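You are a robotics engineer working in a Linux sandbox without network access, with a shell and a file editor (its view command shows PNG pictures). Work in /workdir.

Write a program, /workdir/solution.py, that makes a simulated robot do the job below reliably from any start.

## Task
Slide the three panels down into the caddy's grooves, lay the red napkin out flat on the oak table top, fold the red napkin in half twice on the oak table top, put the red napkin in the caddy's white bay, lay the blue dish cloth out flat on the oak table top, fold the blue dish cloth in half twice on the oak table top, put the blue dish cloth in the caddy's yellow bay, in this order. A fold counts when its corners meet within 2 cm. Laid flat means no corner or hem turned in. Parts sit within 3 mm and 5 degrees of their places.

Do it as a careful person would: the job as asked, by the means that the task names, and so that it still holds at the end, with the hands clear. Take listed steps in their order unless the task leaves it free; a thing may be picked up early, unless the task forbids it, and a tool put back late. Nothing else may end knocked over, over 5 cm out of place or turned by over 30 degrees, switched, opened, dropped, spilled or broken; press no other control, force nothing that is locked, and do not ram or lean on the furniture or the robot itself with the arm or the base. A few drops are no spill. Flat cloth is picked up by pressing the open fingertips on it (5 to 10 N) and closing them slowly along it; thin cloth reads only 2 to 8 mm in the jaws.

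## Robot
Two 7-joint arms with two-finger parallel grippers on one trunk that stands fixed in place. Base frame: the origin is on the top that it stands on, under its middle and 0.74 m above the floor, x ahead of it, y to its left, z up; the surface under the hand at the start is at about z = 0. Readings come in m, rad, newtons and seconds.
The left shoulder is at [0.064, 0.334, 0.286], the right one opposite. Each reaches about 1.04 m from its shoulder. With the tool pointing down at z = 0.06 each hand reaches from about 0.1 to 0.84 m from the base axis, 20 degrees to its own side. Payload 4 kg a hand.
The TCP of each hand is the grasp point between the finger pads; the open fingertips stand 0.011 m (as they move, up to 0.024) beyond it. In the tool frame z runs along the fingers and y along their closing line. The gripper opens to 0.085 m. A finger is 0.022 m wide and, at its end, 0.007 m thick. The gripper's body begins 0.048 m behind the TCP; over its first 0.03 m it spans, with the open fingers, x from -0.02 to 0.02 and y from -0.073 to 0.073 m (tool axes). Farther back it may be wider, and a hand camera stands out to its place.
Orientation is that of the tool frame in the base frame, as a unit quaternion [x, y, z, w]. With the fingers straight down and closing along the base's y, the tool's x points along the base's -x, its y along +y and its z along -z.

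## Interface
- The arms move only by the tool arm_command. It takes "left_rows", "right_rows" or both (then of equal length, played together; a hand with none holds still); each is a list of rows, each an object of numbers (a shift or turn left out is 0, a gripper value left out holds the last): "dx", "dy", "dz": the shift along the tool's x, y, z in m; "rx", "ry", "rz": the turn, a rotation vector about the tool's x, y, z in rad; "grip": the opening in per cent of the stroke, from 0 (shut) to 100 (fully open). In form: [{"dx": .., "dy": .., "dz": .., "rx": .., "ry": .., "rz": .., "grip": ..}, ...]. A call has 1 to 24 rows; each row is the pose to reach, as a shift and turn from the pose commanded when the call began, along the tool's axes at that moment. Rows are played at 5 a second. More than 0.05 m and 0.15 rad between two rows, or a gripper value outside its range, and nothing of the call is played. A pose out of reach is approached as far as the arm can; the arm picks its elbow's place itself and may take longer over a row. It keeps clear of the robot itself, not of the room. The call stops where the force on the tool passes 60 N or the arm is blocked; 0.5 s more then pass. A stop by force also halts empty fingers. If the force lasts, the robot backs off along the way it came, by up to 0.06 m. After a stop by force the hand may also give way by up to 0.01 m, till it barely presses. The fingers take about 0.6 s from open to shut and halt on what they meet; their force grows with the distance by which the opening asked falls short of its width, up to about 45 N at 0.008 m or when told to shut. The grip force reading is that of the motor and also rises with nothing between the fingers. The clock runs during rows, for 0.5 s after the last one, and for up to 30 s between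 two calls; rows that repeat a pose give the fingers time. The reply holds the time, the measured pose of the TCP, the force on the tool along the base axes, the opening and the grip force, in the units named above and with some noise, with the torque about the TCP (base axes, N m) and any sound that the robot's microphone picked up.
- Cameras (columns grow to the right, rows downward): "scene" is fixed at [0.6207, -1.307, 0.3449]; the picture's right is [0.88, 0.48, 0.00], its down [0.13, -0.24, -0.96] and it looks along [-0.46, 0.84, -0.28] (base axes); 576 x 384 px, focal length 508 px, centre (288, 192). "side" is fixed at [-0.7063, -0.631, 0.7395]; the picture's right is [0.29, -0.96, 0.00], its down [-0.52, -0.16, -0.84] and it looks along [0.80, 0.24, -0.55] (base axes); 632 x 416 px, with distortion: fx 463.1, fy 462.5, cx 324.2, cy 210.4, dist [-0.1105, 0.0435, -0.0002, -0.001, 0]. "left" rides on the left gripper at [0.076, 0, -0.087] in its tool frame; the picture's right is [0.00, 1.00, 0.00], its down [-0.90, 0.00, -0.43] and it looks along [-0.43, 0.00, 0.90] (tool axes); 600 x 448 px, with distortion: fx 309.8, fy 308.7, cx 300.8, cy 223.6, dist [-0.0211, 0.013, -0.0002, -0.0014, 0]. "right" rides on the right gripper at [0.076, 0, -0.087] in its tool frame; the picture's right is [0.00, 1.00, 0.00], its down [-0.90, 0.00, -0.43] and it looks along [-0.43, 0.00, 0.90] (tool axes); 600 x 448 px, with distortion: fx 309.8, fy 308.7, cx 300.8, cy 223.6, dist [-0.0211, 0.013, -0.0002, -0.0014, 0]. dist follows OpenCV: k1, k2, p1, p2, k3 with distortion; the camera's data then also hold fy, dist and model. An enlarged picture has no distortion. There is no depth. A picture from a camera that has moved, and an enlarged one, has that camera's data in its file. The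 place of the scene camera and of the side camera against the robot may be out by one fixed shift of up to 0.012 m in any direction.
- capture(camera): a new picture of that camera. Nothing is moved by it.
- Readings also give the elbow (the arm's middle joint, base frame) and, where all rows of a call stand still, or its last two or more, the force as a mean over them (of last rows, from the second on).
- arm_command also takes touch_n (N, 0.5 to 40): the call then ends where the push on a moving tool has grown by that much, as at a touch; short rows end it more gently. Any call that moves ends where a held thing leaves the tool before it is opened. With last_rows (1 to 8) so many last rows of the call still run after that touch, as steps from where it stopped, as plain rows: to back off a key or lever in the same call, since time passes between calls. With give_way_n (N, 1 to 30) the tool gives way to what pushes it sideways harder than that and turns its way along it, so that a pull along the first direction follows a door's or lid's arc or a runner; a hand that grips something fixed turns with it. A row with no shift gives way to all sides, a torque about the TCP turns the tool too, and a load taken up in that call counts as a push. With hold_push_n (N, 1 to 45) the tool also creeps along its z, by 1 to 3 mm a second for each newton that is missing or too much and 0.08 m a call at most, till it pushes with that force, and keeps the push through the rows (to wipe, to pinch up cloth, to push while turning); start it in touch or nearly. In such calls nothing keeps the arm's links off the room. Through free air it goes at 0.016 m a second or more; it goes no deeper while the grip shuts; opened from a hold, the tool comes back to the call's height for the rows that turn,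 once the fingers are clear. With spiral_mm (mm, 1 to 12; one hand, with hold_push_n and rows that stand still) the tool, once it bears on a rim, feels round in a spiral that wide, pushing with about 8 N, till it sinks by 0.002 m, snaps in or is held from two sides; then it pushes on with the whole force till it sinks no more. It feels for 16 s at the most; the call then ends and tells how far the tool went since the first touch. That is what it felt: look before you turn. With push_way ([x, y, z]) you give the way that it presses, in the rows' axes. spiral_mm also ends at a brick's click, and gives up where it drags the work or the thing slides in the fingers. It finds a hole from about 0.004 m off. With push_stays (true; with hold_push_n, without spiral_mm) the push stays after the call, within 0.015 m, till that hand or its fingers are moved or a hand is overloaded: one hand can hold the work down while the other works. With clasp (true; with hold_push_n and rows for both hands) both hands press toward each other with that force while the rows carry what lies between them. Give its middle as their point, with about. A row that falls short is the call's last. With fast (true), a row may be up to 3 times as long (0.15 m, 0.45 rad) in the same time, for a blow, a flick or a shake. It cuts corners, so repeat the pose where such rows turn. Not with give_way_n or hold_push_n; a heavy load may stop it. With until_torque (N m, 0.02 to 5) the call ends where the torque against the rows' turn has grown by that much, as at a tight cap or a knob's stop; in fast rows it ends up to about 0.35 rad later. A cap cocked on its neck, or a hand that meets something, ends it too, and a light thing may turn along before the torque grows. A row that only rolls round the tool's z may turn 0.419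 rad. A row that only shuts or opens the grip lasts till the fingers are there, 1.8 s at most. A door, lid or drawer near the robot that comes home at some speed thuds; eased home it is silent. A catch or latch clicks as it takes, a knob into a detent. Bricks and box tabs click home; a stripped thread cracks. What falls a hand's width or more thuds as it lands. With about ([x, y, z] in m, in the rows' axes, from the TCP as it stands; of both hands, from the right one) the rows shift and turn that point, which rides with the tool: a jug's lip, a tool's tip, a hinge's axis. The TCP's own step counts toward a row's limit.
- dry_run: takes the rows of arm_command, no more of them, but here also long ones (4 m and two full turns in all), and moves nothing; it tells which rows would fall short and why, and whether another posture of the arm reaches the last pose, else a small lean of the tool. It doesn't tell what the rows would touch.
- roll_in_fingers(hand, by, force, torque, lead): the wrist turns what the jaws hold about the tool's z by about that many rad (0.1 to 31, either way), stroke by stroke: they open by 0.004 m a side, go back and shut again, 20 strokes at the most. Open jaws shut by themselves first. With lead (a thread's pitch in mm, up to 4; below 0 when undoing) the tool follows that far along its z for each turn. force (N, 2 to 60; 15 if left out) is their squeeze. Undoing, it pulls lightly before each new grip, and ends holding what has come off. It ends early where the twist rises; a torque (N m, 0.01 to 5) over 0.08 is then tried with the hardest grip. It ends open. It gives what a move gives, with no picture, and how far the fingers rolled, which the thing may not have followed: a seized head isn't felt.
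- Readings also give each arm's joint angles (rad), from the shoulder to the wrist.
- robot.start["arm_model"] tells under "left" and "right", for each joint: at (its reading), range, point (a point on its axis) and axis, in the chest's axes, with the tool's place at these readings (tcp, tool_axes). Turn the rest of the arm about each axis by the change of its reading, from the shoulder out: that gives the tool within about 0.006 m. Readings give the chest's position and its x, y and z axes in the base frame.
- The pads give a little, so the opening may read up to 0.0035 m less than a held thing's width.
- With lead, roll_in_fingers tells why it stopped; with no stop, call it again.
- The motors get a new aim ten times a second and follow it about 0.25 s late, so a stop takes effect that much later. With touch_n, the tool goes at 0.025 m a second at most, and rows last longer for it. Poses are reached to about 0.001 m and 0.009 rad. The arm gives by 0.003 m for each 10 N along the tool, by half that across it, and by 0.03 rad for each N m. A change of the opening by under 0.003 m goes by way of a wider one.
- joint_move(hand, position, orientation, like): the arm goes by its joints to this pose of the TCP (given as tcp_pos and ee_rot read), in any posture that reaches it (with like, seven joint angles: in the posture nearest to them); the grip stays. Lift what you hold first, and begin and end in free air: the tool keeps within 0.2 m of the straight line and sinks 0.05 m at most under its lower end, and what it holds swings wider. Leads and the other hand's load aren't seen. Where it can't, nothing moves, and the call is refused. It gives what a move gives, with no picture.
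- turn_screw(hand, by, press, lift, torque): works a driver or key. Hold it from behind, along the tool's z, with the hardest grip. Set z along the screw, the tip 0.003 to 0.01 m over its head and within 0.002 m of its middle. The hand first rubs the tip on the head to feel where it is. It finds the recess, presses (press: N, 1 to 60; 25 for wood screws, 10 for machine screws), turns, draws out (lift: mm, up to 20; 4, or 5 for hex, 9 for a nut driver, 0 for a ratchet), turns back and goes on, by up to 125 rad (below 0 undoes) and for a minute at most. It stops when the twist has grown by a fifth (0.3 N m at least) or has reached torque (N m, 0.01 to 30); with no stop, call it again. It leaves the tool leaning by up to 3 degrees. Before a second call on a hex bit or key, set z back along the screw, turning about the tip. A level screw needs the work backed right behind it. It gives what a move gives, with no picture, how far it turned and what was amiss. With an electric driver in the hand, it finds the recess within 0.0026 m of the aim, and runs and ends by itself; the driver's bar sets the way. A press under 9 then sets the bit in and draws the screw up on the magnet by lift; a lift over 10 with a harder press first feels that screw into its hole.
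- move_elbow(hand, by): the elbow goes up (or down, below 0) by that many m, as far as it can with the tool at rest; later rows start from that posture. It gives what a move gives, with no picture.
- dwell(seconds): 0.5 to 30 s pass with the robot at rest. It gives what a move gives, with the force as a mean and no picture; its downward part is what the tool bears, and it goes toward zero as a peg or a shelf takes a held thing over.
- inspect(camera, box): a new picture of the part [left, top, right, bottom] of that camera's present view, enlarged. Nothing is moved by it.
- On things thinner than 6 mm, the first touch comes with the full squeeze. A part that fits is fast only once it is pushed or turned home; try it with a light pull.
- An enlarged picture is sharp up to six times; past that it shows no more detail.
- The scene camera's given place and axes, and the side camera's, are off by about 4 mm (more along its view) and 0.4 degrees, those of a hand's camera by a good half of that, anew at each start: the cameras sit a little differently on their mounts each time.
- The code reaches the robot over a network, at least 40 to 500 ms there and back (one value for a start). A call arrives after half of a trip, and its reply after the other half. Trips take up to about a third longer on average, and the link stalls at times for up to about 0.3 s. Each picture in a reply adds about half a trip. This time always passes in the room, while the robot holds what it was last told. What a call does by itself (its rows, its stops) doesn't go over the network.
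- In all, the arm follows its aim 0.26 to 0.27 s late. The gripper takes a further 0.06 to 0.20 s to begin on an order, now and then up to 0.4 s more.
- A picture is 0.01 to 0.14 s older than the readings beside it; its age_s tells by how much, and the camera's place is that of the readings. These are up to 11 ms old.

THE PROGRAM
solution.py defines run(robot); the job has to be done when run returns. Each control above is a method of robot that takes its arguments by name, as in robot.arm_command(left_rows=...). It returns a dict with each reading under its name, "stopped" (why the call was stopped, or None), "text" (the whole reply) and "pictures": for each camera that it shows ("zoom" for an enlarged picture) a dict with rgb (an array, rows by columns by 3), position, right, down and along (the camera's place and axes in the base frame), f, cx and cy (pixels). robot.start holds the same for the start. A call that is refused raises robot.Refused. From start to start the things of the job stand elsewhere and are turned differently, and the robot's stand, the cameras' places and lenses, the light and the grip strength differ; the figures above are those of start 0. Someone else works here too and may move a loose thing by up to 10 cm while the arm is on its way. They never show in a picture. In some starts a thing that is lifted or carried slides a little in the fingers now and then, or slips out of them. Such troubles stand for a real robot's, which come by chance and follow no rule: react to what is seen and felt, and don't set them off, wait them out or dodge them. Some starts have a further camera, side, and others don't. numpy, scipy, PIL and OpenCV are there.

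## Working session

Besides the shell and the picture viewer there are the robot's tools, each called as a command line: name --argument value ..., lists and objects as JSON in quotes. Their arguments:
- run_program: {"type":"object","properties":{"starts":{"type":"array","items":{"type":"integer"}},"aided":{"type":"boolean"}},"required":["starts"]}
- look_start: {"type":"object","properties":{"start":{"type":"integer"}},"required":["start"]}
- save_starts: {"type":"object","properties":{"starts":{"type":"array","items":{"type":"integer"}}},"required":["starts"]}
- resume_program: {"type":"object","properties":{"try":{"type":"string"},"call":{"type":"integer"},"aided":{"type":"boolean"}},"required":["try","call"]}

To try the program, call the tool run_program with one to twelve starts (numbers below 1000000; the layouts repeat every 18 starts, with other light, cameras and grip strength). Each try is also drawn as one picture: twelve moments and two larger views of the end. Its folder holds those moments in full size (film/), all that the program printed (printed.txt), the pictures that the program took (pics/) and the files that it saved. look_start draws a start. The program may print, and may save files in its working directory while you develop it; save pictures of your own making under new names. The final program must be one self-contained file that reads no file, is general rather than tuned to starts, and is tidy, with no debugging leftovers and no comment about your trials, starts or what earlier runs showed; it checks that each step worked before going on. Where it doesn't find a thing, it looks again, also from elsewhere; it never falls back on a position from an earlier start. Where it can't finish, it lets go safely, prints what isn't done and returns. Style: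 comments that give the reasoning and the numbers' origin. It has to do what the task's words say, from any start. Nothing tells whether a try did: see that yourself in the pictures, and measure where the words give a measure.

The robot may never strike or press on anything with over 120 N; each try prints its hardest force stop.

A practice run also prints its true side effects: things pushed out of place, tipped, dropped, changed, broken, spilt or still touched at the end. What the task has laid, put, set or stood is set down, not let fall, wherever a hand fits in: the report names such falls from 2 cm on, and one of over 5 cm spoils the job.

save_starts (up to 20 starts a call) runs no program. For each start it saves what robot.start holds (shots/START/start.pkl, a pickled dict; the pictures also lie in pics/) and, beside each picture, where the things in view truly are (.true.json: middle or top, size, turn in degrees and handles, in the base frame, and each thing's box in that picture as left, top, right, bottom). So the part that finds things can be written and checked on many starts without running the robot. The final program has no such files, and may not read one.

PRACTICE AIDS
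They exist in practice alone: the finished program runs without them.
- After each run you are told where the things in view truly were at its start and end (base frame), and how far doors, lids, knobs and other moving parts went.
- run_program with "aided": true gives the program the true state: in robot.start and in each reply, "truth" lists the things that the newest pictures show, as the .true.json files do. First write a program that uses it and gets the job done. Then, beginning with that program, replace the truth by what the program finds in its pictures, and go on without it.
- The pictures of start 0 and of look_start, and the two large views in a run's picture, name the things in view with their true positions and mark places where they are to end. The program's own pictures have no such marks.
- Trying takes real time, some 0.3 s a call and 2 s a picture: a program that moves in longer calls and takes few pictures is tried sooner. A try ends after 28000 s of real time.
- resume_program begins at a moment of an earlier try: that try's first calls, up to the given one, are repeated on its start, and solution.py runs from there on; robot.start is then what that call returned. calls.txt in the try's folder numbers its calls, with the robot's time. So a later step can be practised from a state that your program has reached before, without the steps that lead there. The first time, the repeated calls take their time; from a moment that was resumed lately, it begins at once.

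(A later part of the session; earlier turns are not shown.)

View /workdir/dev/v/left_all.jpg

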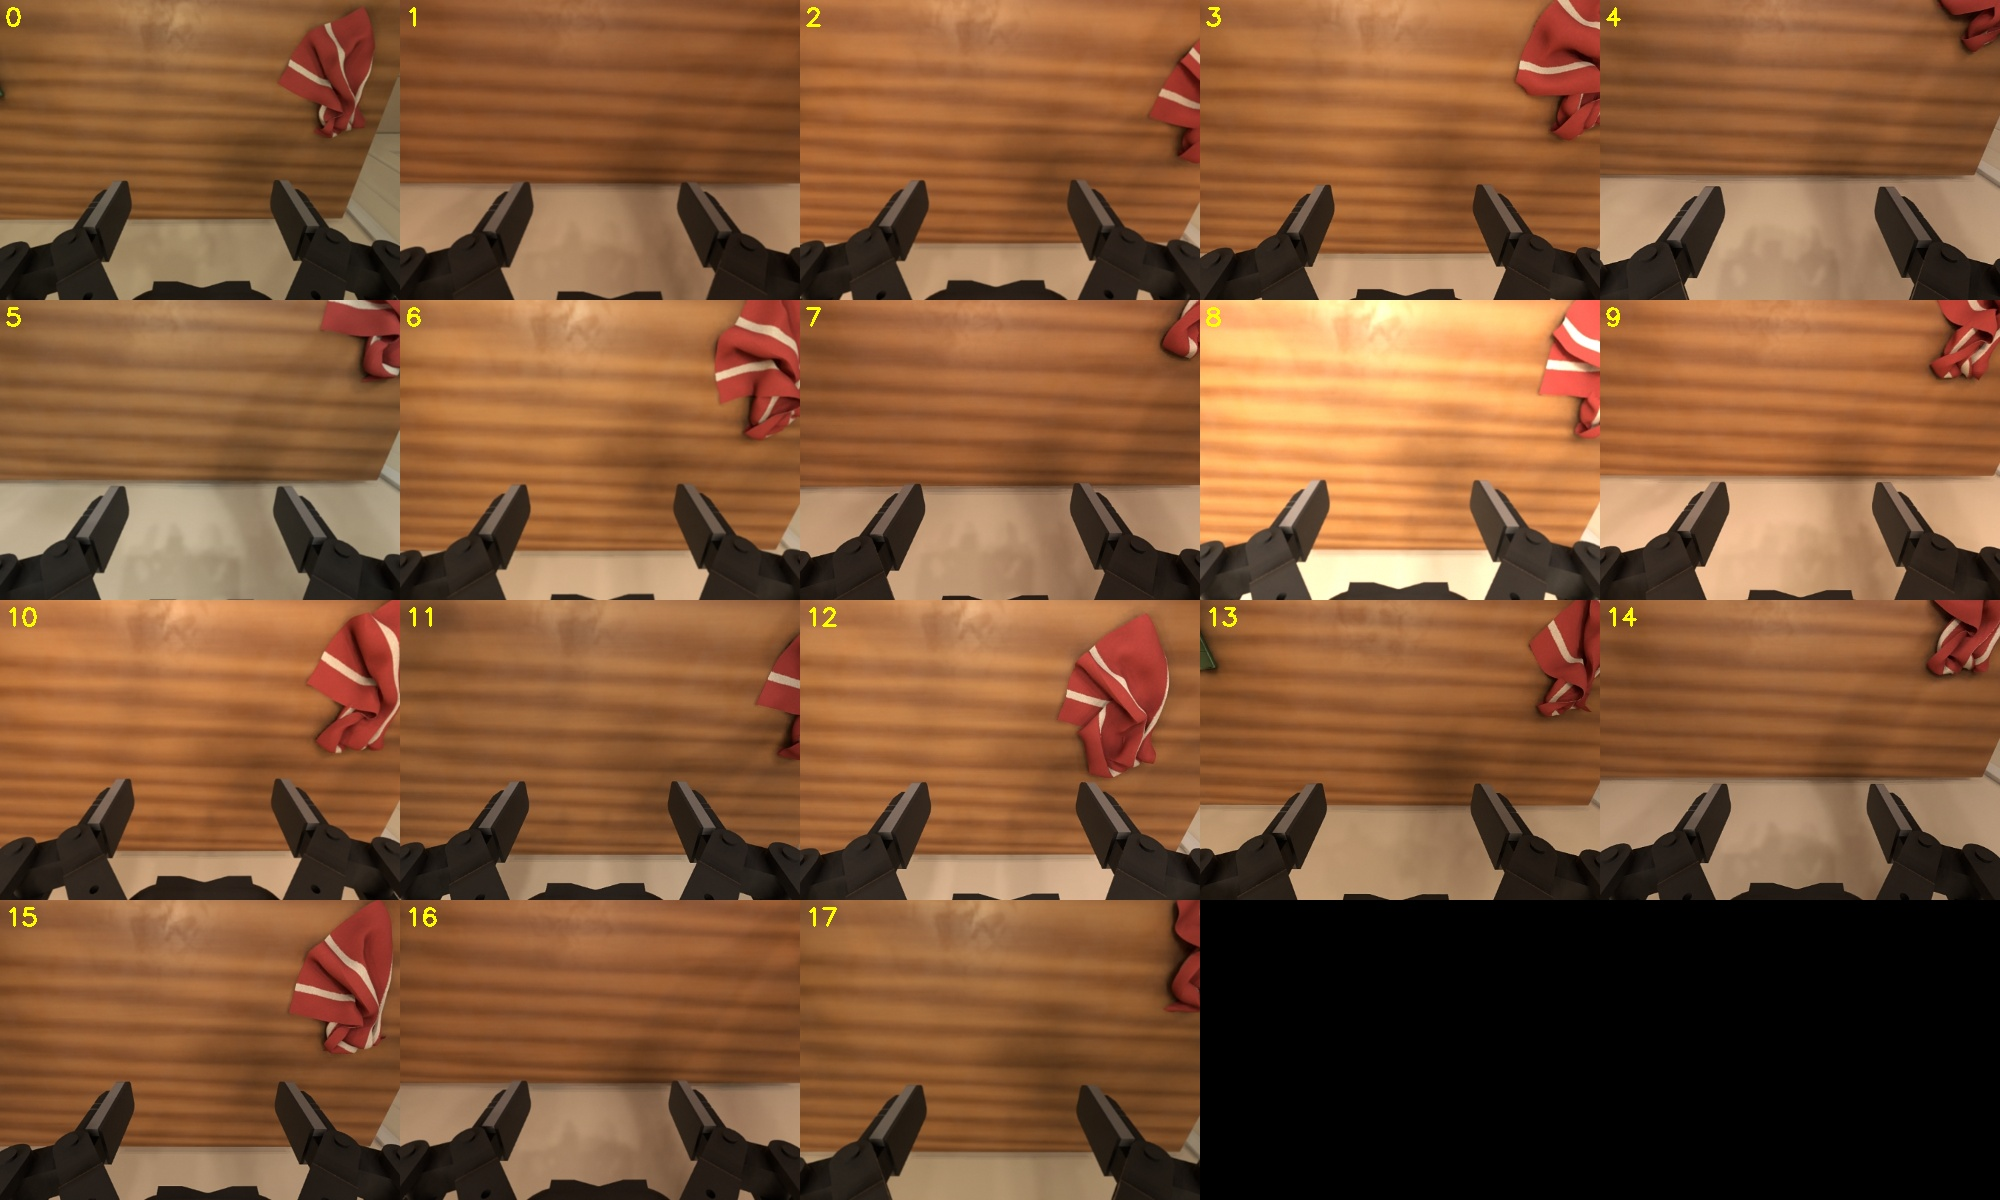

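View /workdir/dev/v/right_all.jpg

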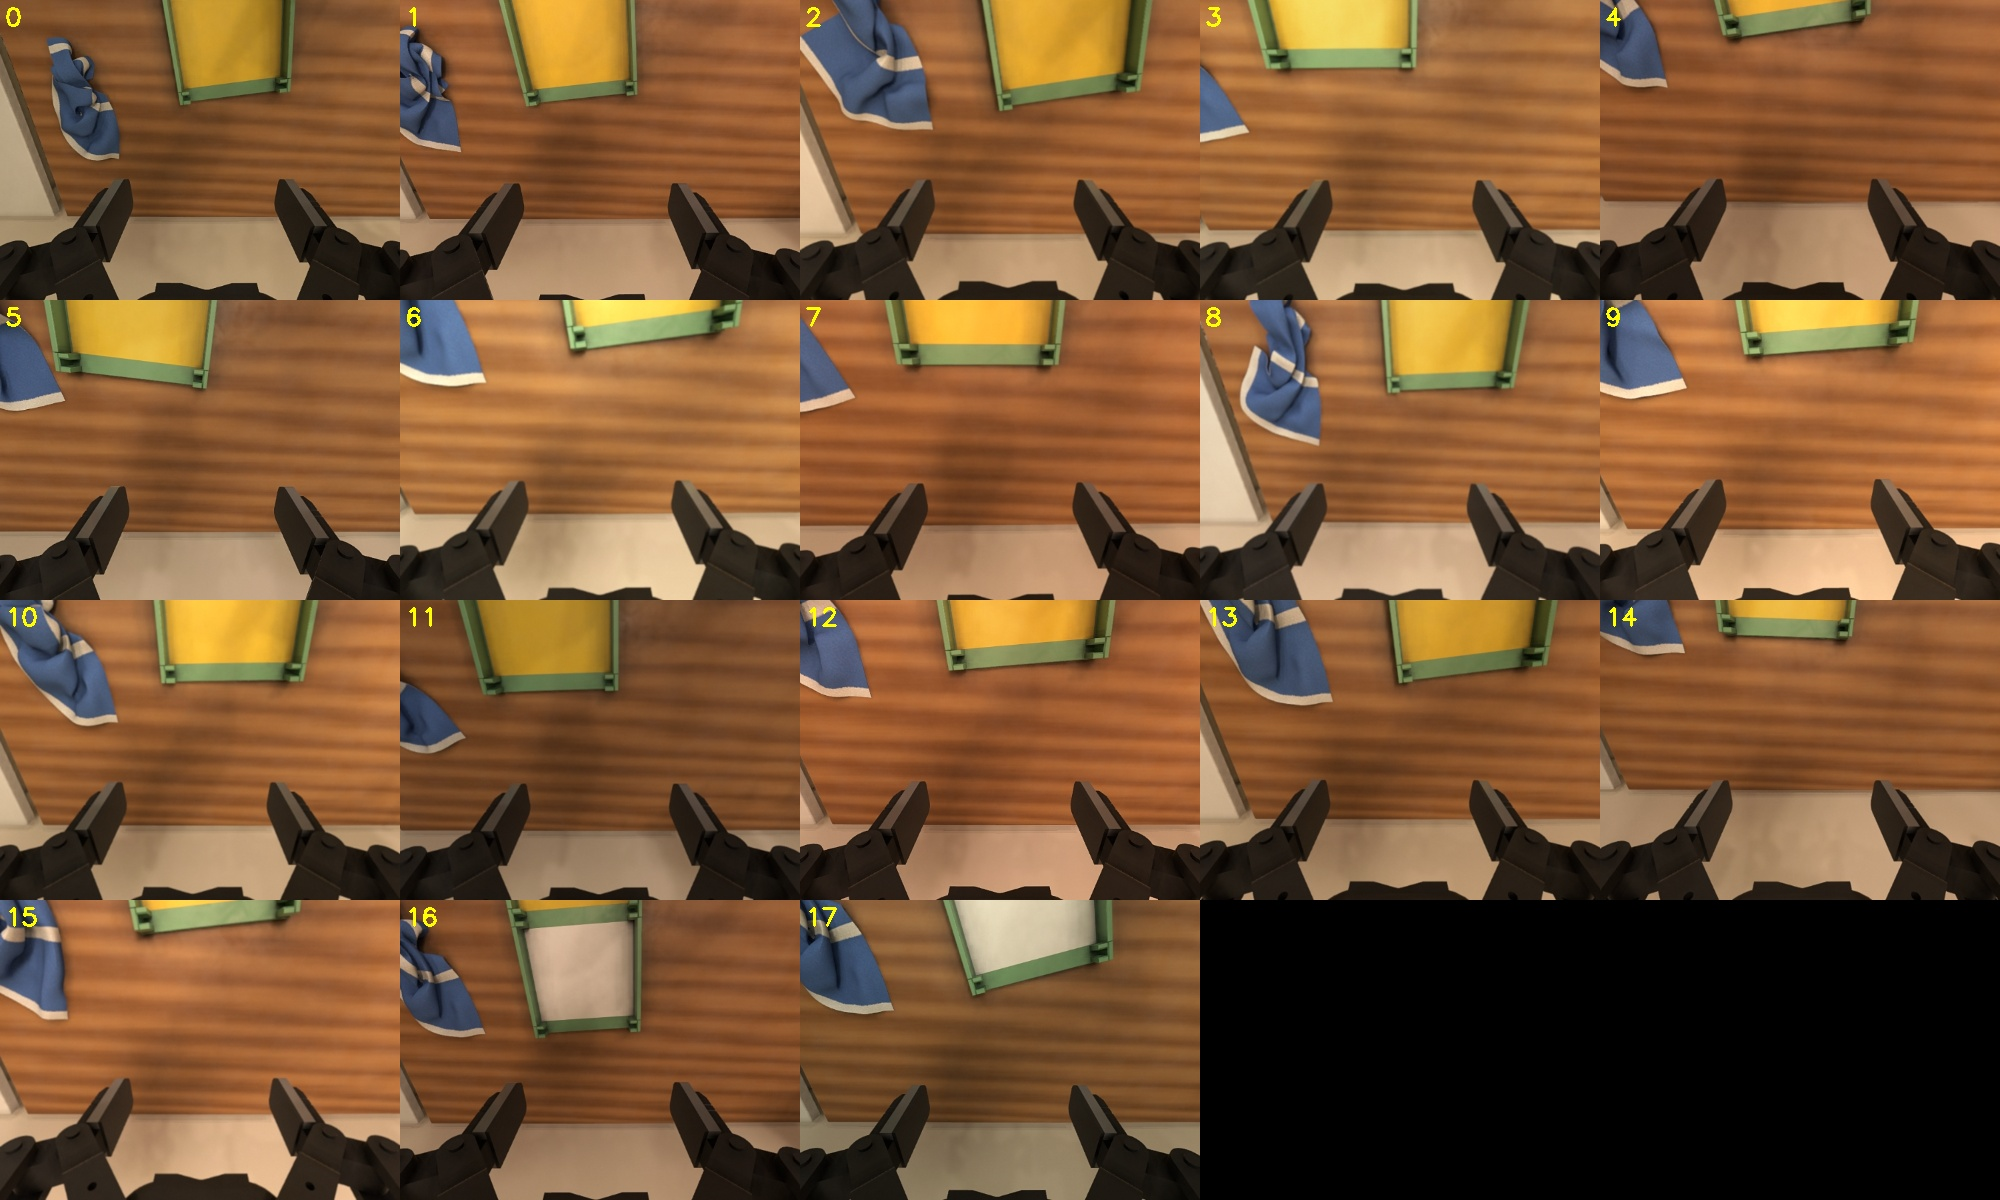

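```bash
cd /workdir; which gcc g++ cc clang; python3 --version; mkdir -p dev; cat > dev/base0.py <<'EOF'
import time, json, pickle
import numpy as np, cv2
from scipy.spatial.transform import Rotation as Rot

DOWN = np.diag([-1.0, 1.0, -1.0])
def rz(a): return Rot.from_rotvec([0, 0, a]).as_matrix()
def down(yaw=0.0, tilt=0.0):
    return rz(yaw) @ DOWN @ Rot.from_rotvec([0, tilt, 0]).as_matrix()

class Bot:
    def __init__(s, robot):
        s.robot = robot; s.last = robot.start; s.n = 0; s.t0 = time.time()
    def call(s, name, **kw):
        t = time.time()
        r = getattr(s.robot, name)(**kw)
        s.n += 1
        if 'left_tcp_pos' in r: s.last = r
        print('#%d %s real %.1f clock %s stopped %s pics %s' % (s.n, name, time.time() - t, r.get('clock'), r.get('stopped'), list(r.get('pictures', {}))))
        return r
    def pos(s, h): return np.array(s.last[h + '_tcp_pos'], float)
    def rot(s, h): return Rot.from_quat(s.last[h + '_ee_rot']).as_matrix()
    def rows(s, h, poses):
        p0, R0 = s.pos(h), s.rot(h)
        out = []
        for p, R, g in poses:
            d = R0.T @ (np.asarray(p) - p0); r = Rot.from_matrix(R0.T @ R).as_rotvec()
            row = dict(zip(('dx', 'dy', 'dz', 'rx', 'ry', 'rz'), map(float, np.r_[d, r])))
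            if g is not None: row['grip'] = float(g)
            out.append(row)
        return out
    def move(s, step=0.045, **goals):
        kw = {k: goals.pop(k) for k in list(goals) if k not in ('left', 'right')}
        while True:
            n = 1; plan = {}
            for h, (p, R, g) in goals.items():
                p0, R0 = s.pos(h), s.rot(h)
                p = p0 if p is None else np.asarray(p, float); R = R0 if R is None else R
                rv = Rot.from_matrix(R0.T @ R).as_rotvec()
                n = max(n, int(np.ceil(np.linalg.norm(p - p0) / step)), int(np.ceil(np.linalg.norm(rv) / 0.14)))
                plan[h] = (p0, p, R0, rv, g)
            m = min(n, 24)
            a = {h + '_rows': s.rows(h, [(p0 + (p - p0) * i / n, R0 @ Rot.from_rotvec(rv * i / n).as_matrix(), g) for i in range(1, m + 1)]) for h, (p0, p, R0, rv, g) in plan.items()}
            r = s.call('arm_command', **a, **kw)
            if m == n or r['stopped']: return r
EOF
cat > dev/exp1.py <<'EOF'
def run(robot):
    b = Bot(robot)
    print(robot.start.keys())
    print(robot.start.get('truth'))
    r = b.move(left=([0.36, 0.25, 0.30], down(0, 0.0), None), right=([0.2, -0.56, 0.30], down(0, 0.0), None))
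    print(r['text']); print(r.keys())
    r = b.call('capture', camera='right'); print(r.keys(), r['text'])
    r = b.call('inspect', camera='right', box=[150, 0, 450, 224]); print(r.keys(), r['text'], {k: v for k, v in r['pictures']['zoom'].items() if k != 'rgb'}, r['pictures']['zoom']['rgb'].shape)
    r = b.call('inspect', camera='left', box=[150, 0, 450, 260]); print(r['pictures']['zoom']['rgb'].shape)
    r = b.move(right=([0.42, -0.52, 0.10], down(0, 0.0), None))
    r = b.call('capture', camera='right')
    r = b.move(right=([0.30, -0.62, 0.16], down(0, 0.0), None))
    r = b.move(right=([0.12, -0.80, 0.20], down(0, 0.0), None))
    r = b.call('capture', camera='right')
    r = b.call('inspect', camera='scene', box=[50, 200, 230, 330])
    r = b.call('inspect', camera='scene', box=[320, 190, 420, 290])
    # pick the napkin
    r = b.move(left=([0.36, 0.25, 0.06], down(0, 0.0), 60))
    r = b.move(left=([0.36, 0.25, 0.0], down(0, 0.0), 60), step=0.005, touch_n=6)
    print(r['text'])
    r = b.call('arm_command', left_rows=[{'grip': g} for g in np.linspace(55, 0, 10)] + [{'grip': 0}] * 2, hold_push_n=7)
    print(r['text'])
    r = b.move(left=([0.36, 0.2, 0.35], down(0, 0.0), 0))
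    print(r['text'])
    r = b.call('capture', camera='scene'); print(r.get('truth'))
    r = b.call('capture', camera='side')
    r = b.call('dwell', seconds=2); print(r['text'])
EOF
cat dev/base0.py dev/exp1.py > solution.py
```

```text
Python 3.13.15
which: no gcc in (/usr/local/sbin:/usr/local/bin:/usr/sbin:/usr/bin:/sbin:/bin)
which: no g++ in (/usr/local/sbin:/usr/local/bin:/usr/sbin:/usr/bin:/sbin:/bin)
which: no cc in (/usr/local/sbin:/usr/local/bin:/usr/sbin:/usr/bin:/sbin:/bin)
which: no clang in (/usr/local/sbin:/usr/local/bin:/usr/sbin:/usr/bin:/sbin:/bin)
```

run_program --starts '[0]' --aided true

```text
start 0: the program ran to its end; ended at 25 s after 18 calls; force stops 0; side effects: linen napkin is still touched; picture: runs/002_start0/film.png
truly, at the start (base frame, m): linen caddy middle [0.188, -0.547, 0.02], turned -83.0 degrees; caddy panel middle [0.091, -0.759, 0.043], turned -19.0 degrees; caddy panel middle [0.076, -0.802, 0.043], turned -19.0 degrees; caddy panel middle [0.061, -0.846, 0.043], turned -19.0 degrees; red napkin middle [0.369, 0.272, 0.014]; oak table top top [0.33, -0.28, 0.0], turned 90.0 degrees; caddy's white bay top [0.091, -0.56, 0.008], turned -83.0 degrees; blue dish cloth middle [0.403, -0.829, 0.019]; caddy's yellow bay top [0.285, -0.535, 0.008], turned -83.0 degrees
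truly, at the end (base frame, m): linen caddy middle [0.188, -0.547, 0.02], turned -83.0 degrees; caddy panel middle [0.091, -0.759, 0.043], turned -19.0 degrees; caddy panel middle [0.076, -0.802, 0.043], turned -19.0 degrees; caddy panel middle [0.061, -0.846, 0.043], turned -19.0 degrees; red napkin middle [0.364, 0.205, 0.278]; oak table top top [0.33, -0.28, 0.0], turned 90.0 degrees; caddy's white bay top [0.091, -0.56, 0.008], turned -83.0 degrees; blue dish cloth middle [0.403, -0.829, 0.019]; caddy's yellow bay top [0.285, -0.535, 0.008], turned -83.0 degrees; slotted stand middle [0.076, -0.802, 0.012], turned -109.0 degrees
44]
left joints allow a turn about the tool's z of: [0.349, -5.76]
chest position: [0.0002, -0.0, 0.2858]
chest axes: [[1.0, 0.0, 0.0], [0.0, 1.0, 0.0], [0.0, 0.0, 1.0]]
#16 capture real 1.6 clock None stopped None pics ['scene']
[{'name': 'linen caddy', 'centre': [0.188, -0.547, 0.02], 'size': [0.214, 0.418, 0.04], 'yaw': -83.0, 'tilt': 0, 'foot_top_z': [0.0, 0.04]}, {'name': 'caddy panel', 'centre': [0.091, -0.759, 0.043], 'size': [0.196, 0.009, 0.065], 'yaw': -19.0, 'tilt': 0, 'foot_top_z': [0.01, 0.075]}, {'name': 'caddy panel', 'centre': [0.076, -0.802, 0.043], 'size': [0.196, 0.009, 0.065], 'yaw': -19.0, 'tilt': 0, 'foot_top_z': [0.01, 0.075]}, {'name': 'caddy panel', 'centre': [0.061, -0.846, 0.043], 'size': [0.196, 0.009, 0.065], 'yaw': -19.0, 'tilt': 0, 'foot_top_z': [0.01, 0.075]}, {'name': 'red napkin', 'centre': [0.364, 0.205, 0.278], 'corners': [[0.294, 0.222, 0.195], [0.332, 0.126, 0.305], [0.468, 0.2, 0.252], [0.423, 0.245, 0.214]], 'top_z': 0.359}, {'name': 'oak table top', 'top': [0.33, -0.28, 0.0], 'size': [1.34, 0.78], 'yaw': 90.0}, {'name': "caddy's white bay", 'top': [0.091, -0.56, 0.008], 'size': [0.192, 0.183], 'yaw':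 -83.0}, {'name': 'blue dish cloth', 'centre': [0.403, -0.829, 0.019], 'corners': [[0.292, -0.831, 0.011], [0.292, -0.862, 0.021], [0.512, -0.869, 0.02], [0.545, -0.782, 0.001]], 'top_z': 0.054}, {'name': "caddy's yellow bay", 'top': [0.285, -0.535, 0.008], 'size': [0.192, 0.183], 'yaw': -83.0}, {'name': 'slotted stand', 'centre': [0.076, -0.802, 0.012], 'size': [0.13, 0.21, 0.024], 'yaw': -109.0, 'tilt': 0, 'foot_top_z': [0.0, 0.024]}]
#17 capture real 2.1 clock None stopped None pics ['side']
#18 dwell real 8.0 clock 25.4 stopped None pics []
clock: 25.4
left_tcp_pos: [0.3586, 0.2013, 0.3477]
left_ee_rot: [0.0, 1.0, 0.0, -0.001]
left_ft_force: [-0.6, 1.2, 0.2]
left_mean force: [0.04, -0.02, -0.12]
left_ft_torque: [0.03, 0.0, 0.01]
left_gripper_width: 0.0026
left_grip_force: 44.6
left_joint angles: [0.059, 0.049, -0.361, 1.681, 0.017, 1.415, 2.719]
left_elbow: [0.0792, 0.3342, 0.7045]
right_tcp_pos: [0.118, -0.8013, 0.1996]
right_ee_rot: [0.0, 1.0, 0.0, 0.0]
right_ft_force: [0.0, -0.4, 0.6]
right_mean force: [0.03, 0.04, 0.06]
right_ft_torque: [-0.02, 0.0, -0.01]
right_gripper_width: 0.0853
right_grip_force: 0.0
right_joint angles: [-1.182, 0.504, 0.41, 1.585, -0.218, 1.1, -1.496]
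right_elbow: [0.1331, -0.521, 0.6544]
chest position: [0.0002, -0.0, 0.2858]
chest axes: [[1.0, 0.0, 0.0], [0.0, 1.0, 0.0], [0.0, 0.0, 1.0]]
```

```bash
cd /workdir; ls
```

```text
dev
pics
runs
shots
solution.py
start0
```

```bash
cd /workdir/runs/002_start0; ls . pics film; cat calls.txt | cut -c1-200; grep -v "^\[{" printed.txt | cut -c1-300 | head -120
```

```text
.:
calls.txt
film
film.png
pics
printed.txt
solution.py

film:
00_0s.png
01_0s.png
02_6s.png
03_6s.png
04_12s.png
05_12s.png
06_20s.png
07_20s.png
08_22s.png
09_22s.png
10_25s.png
11_25s.png

pics:
000_left.json
000_left.png
000_right.json
000_right.png
000_scene.json
000_scene.png
000_side.json
000_side.png
002_right.json
002_right.png
003_zoom.json
003_zoom.png
004_zoom.json
004_zoom.png
007_right.json
007_right.png
010_right.json
010_right.png
011_zoom.json
011_zoom.png
012_zoom.json
012_zoom.png
019_scene.json
019_scene.png
020_side.json
020_side.png
1 2.6 s arm_command
2 2.8 s capture
3 3.2 s inspect
4 3.5 s inspect
5 6.4 s arm_command
6 6.6 s capture
7 8.9 s arm_command
8 10.8 s arm_command
9 11.0 s capture
10 11.2 s inspect
11 11.5 s inspect
12 13.5 s arm_command
13 16.2 s arm_command
14 19.9 s arm_command
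15 22.2 s arm_command
16 22.4 s capture
17 22.6 s capture
18 25.4 s dwell
dict_keys(['stopped', 'text', 'clock', 'left_tcp_pos', 'left_ee_rot', 'left_ft_force', 'left_ft_torque', 'left_gripper_width', 'left_grip_force', 'left_joint angles', 'left_elbow', 'right_tcp_pos', 'right_ee_rot', 'right_ft_force', 'right_ft_torque', 'right_gripper_width', 'right_grip_force', 'right
#1 arm_command real 1.8 clock 2.6 stopped None pics []
clock: 2.6
left_tcp_pos: [0.3607, 0.2488, 0.2998]
left_ee_rot: [0.0, 1.0, 0.0, 0.0]
left_ft_force: [0.4, 0.1, -0.5]
left_ft_torque: [0.02, -0.03, 0.03]
left_gripper_width: 0.0854
left_grip_force: 0.2
left_joint angles: [0.38, 0.026, 0.126, 1.859, -0.003, 1.257, 2.887]
left_elbow: [0.074, 0.3314, 0.7043]
right_tcp_pos: [0.1994, -0.56, 0.2999]
right_ee_rot: [0.0, 1.0, 0.0, 0.0]
right_ft_force: [0.0, 0.7, 0.6]
right_ft_torque: [0.01, -0.02, 0.03]
right_gripper_width: 0.0853
right_grip_force: 0.0
right_joint angles: [-0.506, -0.096, 0.478, 1.967, 0.047, 1.262, -2.173]
right_elbow: [0.0229, -0.3185, 0.7065]
left joints allow a turn about the tool's z of: [0.175, -5.934]
right joints allow a turn about the tool's z of: [0.873, -6.283]
chest position: [0.0002, -0.0, 0.2858]
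chest axes: [[1.0, 0.0, 0.0], [0.0, 1.0, 0.0], [0.0, 0.0, 1.0]]
dict_keys(['stopped', 'text', 'clock', 'left_tcp_pos', 'left_ee_rot', 'left_ft_force', 'left_ft_torque', 'left_gripper_width', 'left_grip_force', 'left_joint angles', 'left_elbow', 'right_tcp_pos', 'right_ee_rot', 'right_ft_force', 'right_ft_torque', 'right_gripper_width', 'right_grip_force', 'right
#2 capture real 1.4 clock None stopped None pics ['right']
dict_keys(['stopped', 'text', 'taken', 'truth', 'pictures']) taken
#3 inspect real 1.1 clock None stopped None pics ['zoom']
dict_keys(['stopped', 'text', '1.97 times; it has an f, cx and cy of its own', 'truth', 'pictures']) 1.97 times; it has an f, cx and cy of its own {'position': array([ 0.1226, -0.5597,  0.3871]), 'right': array([ 0.0015,  1.    , -0.0014]), 'down': array([ 9.024e-01, -7.000e-04,  4.309e-01]), 'along
#4 inspect real 1.2 clock None stopped None pics ['zoom']
(447, 600, 3)
#5 arm_command real 2.0 clock 6.4 stopped None pics []
#6 capture real 1.4 clock None stopped None pics ['right']
#7 arm_command real 1.6 clock 8.9 stopped None pics []
#8 arm_command real 1.4 clock 10.8 stopped None pics []
#9 capture real 1.4 clock None stopped None pics ['right']
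#10 inspect real 1.0 clock None stopped None pics ['zoom']
#11 inspect real 0.8 clock None stopped None pics ['zoom']
#12 arm_command real 2.0 clock 13.5 stopped None pics []
#13 arm_command real 6.0 clock 16.2 stopped stopped in row 10 (left hand): the force on the tool changed by as much as was asked; the commanded pose now lies on the row's line, as far along as the tool got pics []
clock: 16.2
left_tcp_pos: [0.361, 0.2498, 0.0224]
left_ee_rot: [0.0, 1.0, 0.001, 0.0]
left_ft_force: [0.0, -0.4, 1.2]
left_ft_torque: [0.03, -0.01, 0.01]
left_gripper_width: 0.051
left_grip_force: 1.1
left_joint angles: [0.175, 0.593, -0.11, 2.299, 0.248, 0.26, 2.635]
left_elbow: [0.2906, 0.295, 0.6354]
right_tcp_pos: [0.118, -0.8013, 0.1996]
right_ee_rot: [0.0, 1.0, 0.0, 0.0]
right_ft_force: [0.3, 0.2, -0.4]
right_ft_torque: [-0.03, -0.03, 0.03]
right_gripper_width: 0.0853
right_grip_force: 0.2
right_joint angles: [-1.182, 0.504, 0.41, 1.585, -0.218, 1.1, -1.496]
right_elbow: [0.1331, -0.521, 0.6544]
left joints allow a turn about the tool's z of: [1.396, -6.283]
chest position: [0.0002, -0.0, 0.2858]
chest axes: [[1.0, 0.0, 0.0], [0.0, 1.0, 0.0], [0.0, 0.0, 1.0]]
stopped in row 10 (left hand): the force on the tool changed by as much as was asked; the commanded pose now lies on the row's line, as far along as the tool got
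#14 arm_command real 10.7 clock 19.9 stopped None pics []
clock: 19.9
left_tcp_pos: [0.3616, 0.2503, 0.0258]
left_ee_rot: [-0.001, 1.0, 0.001, 0.001]
left_ft_force: [0.1, 1.3, 7.0]
left_mean force: [-0.01, 1.33, 8.29]
left_ft_torque: [0.07, -0.02, -0.01]
left_gripper_width: 0.0026
left_grip_force: 44.8
left_joint angles: [0.169, 0.583, -0.117, 2.297, 0.25, 0.271, 2.632]
left_elbow: [0.289, 0.2968, 0.6363]
right_tcp_pos: [0.118, -0.8013, 0.1996]
right_ee_rot: [0.0, 1.0, 0.0, 0.0]
right_ft_force: [-1.1, -0.4, -0.1]
right_mean force: [0.14, 0.1, -0.14]
right_ft_torque: [-0.01, -0.01, 0.03]
right_gripper_width: 0.0853
right_grip_force: 0.2
right_joint angles: [-1.182, 0.504, 0.41, 1.585, -0.218, 1.1, -1.496]
right_elbow: [0.1331, -0.521, 0.6544]
left joints allow a turn about the tool's z of: [1.396, -6.283]
chest position: [0.0002, -0.0, 0.2858]
chest axes: [[1.0, 0.0, 0.0001], [0.0, 1.0, 0.0001], [-0.0001, -0.0001, 1.0]]
#15 arm_command real 8.2 clock 22.2 stopped None pics []
clock: 22.2
left_tcp_pos: [0.3586, 0.2015, 0.3479]
left_ee_rot: [0.0, 1.0, 0.0, -0.001]
left_ft_force: [0.4, 0.4, 0.1]
left_ft_torque: [0.0, -0.02, 0.02]
left_gripper_width: 0.0026
left_grip_force: 44.8
left_joint angles: [0.059, 0.049, -0.361, 1.681, 0.017, 1.415, 2.719]
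left_elbow: [0.0748, 0.3332, 0.7067]
right_tcp_pos: [0.118, -0.8013, 0.1997]
right_ee_rot: [0.0, 1.0, 0.0, 0.0]
right_ft_force: [0.9, 0.2, -0.2]
right_ft_torque: [0.0, -0.03, 0.01]
right_gripper_width: 0.0853
right_grip_force: 0.0
right_joint angles: [-1.182, 0.503, 0.41, 1.585, -0.218, 1.1, -1.496]
right_elbow: [0.1331, -0.521, 0.6544]
left joints allow a turn about the tool's z of: [0.349, -5.76]
chest position: [0.0002, -0.0, 0.2858]
chest axes: [[1.0, 0.0, 0.0], [0.0, 1.0, 0.0], [0.0, 0.0, 1.0]]
#16 capture real 1.6 clock None stopped None pics ['scene']
#17 capture real 2.1 clock None stopped None pics ['side']
#18 dwell real 8.0 clock 25.4 stopped None pics []
clock: 25.4
left_tcp_pos: [0.3586, 0.2013, 0.3477]
left_ee_rot: [0.0, 1.0, 0.0, -0.001]
left_ft_force: [-0.6, 1.2, 0.2]
left_mean force: [0.04, -0.02, -0.12]
left_ft_torque: [0.03, 0.0, 0.01]
left_gripper_width: 0.0026
left_grip_force: 44.6
left_joint angles: [0.059, 0.049, -0.361, 1.681, 0.017, 1.415, 2.719]
left_elbow: [0.0792, 0.3342, 0.7045]
right_tcp_pos: [0.118, -0.8013, 0.1996]
right_ee_rot: [0.0, 1.0, 0.0, 0.0]
right_ft_force: [0.0, -0.4, 0.6]
```

View /workdir/runs/002_start0/film.png

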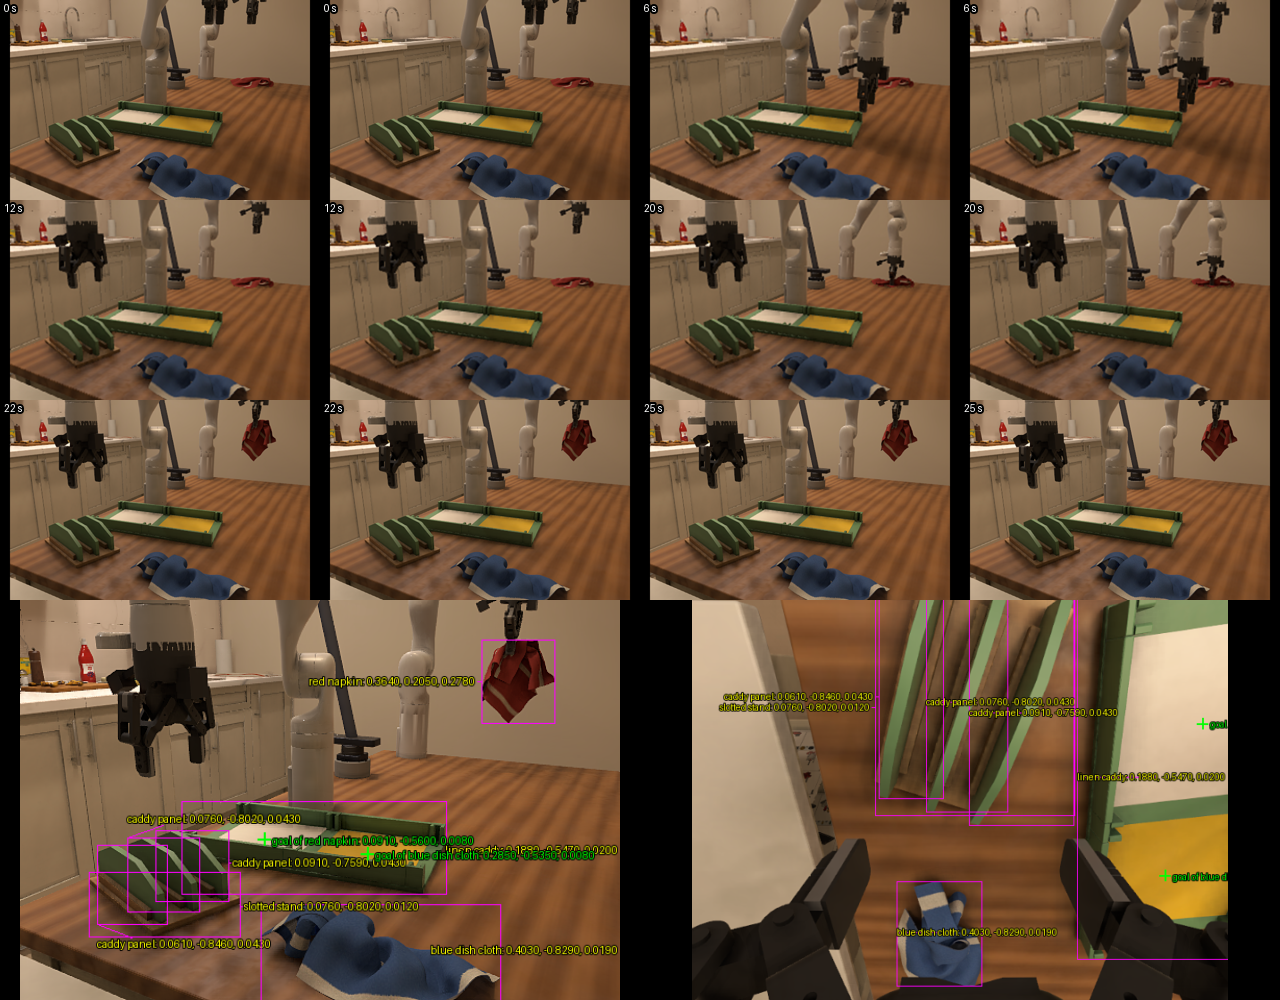

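```bash
cd /workdir; cat > dev/sheet.py <<'EOF'
#!/usr/bin/env python3
"""sheet.py out cols width files... : contact sheet"""
import sys, cv2, numpy as np, os
def sheet(out, cols, w, files):
    ims=[]
    for f in files:
        im=cv2.imread(f) if isinstance(f,str) else f
        h=int(w*0.75)
        s=min(w/im.shape[1],h/im.shape[0])
        im=cv2.resize(im,None,fx=s,fy=s,interpolation=cv2.INTER_AREA if s<1 else cv2.INTER_CUBIC)
        c=np.zeros((h,w,3),np.uint8); c[:min(h,im.shape[0]),:min(w,im.shape[1])]=im[:h,:w]
        if isinstance(f,str): cv2.putText(c,os.path.basename(f)[:-4],(3,14),0,0.45,(0,255,255),1)
        ims.append(c)
    while len(ims)%cols: ims.append(np.zeros_like(ims[0]))
    cv2.imwrite(out,np.vstack([np.hstack(ims[i:i+cols]) for i in range(0,len(ims),cols)]),[cv2.IMWRITE_JPEG_QUALITY,90])
if __name__=='__main__':
    sheet(sys.argv[1],int(sys.argv[2]),int(sys.argv[3]),sys.argv[4:])
EOF
cd runs/002_start0/pics; python3 /workdir/dev/sheet.py /workdir/dev/v/a.jpg 3 600 003_zoom.png 004_zoom.png 007_right.png 011_zoom.png 012_zoom.png 020_side.png; cat 003_zoom.json 002_right.json
```

```text
{"position": [0.1226, -0.5597, 0.3871], "right": [0.0015, 1.0, -0.0014], "down": [0.9024, -0.0007, 0.4309], "along": [0.4309, -0.0019, -0.9024], "f": 609.9, "cx": 300.4, "cy": 445.9, "age_s": 0.041}{"position": [0.1226, -0.5597, 0.3871], "right": [0.0015, 1.0, -0.0014], "down": [0.9024, -0.0007, 0.4309], "along": [0.4309, -0.0019, -0.9024], "f": 309.8, "cx": 300.8, "cy": 223.6, "fy": 308.7, "dist": [-0.0211, 0.013, -0.0002, -0.0014, 0], "model": "radial", "age_s": 0.025}
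```

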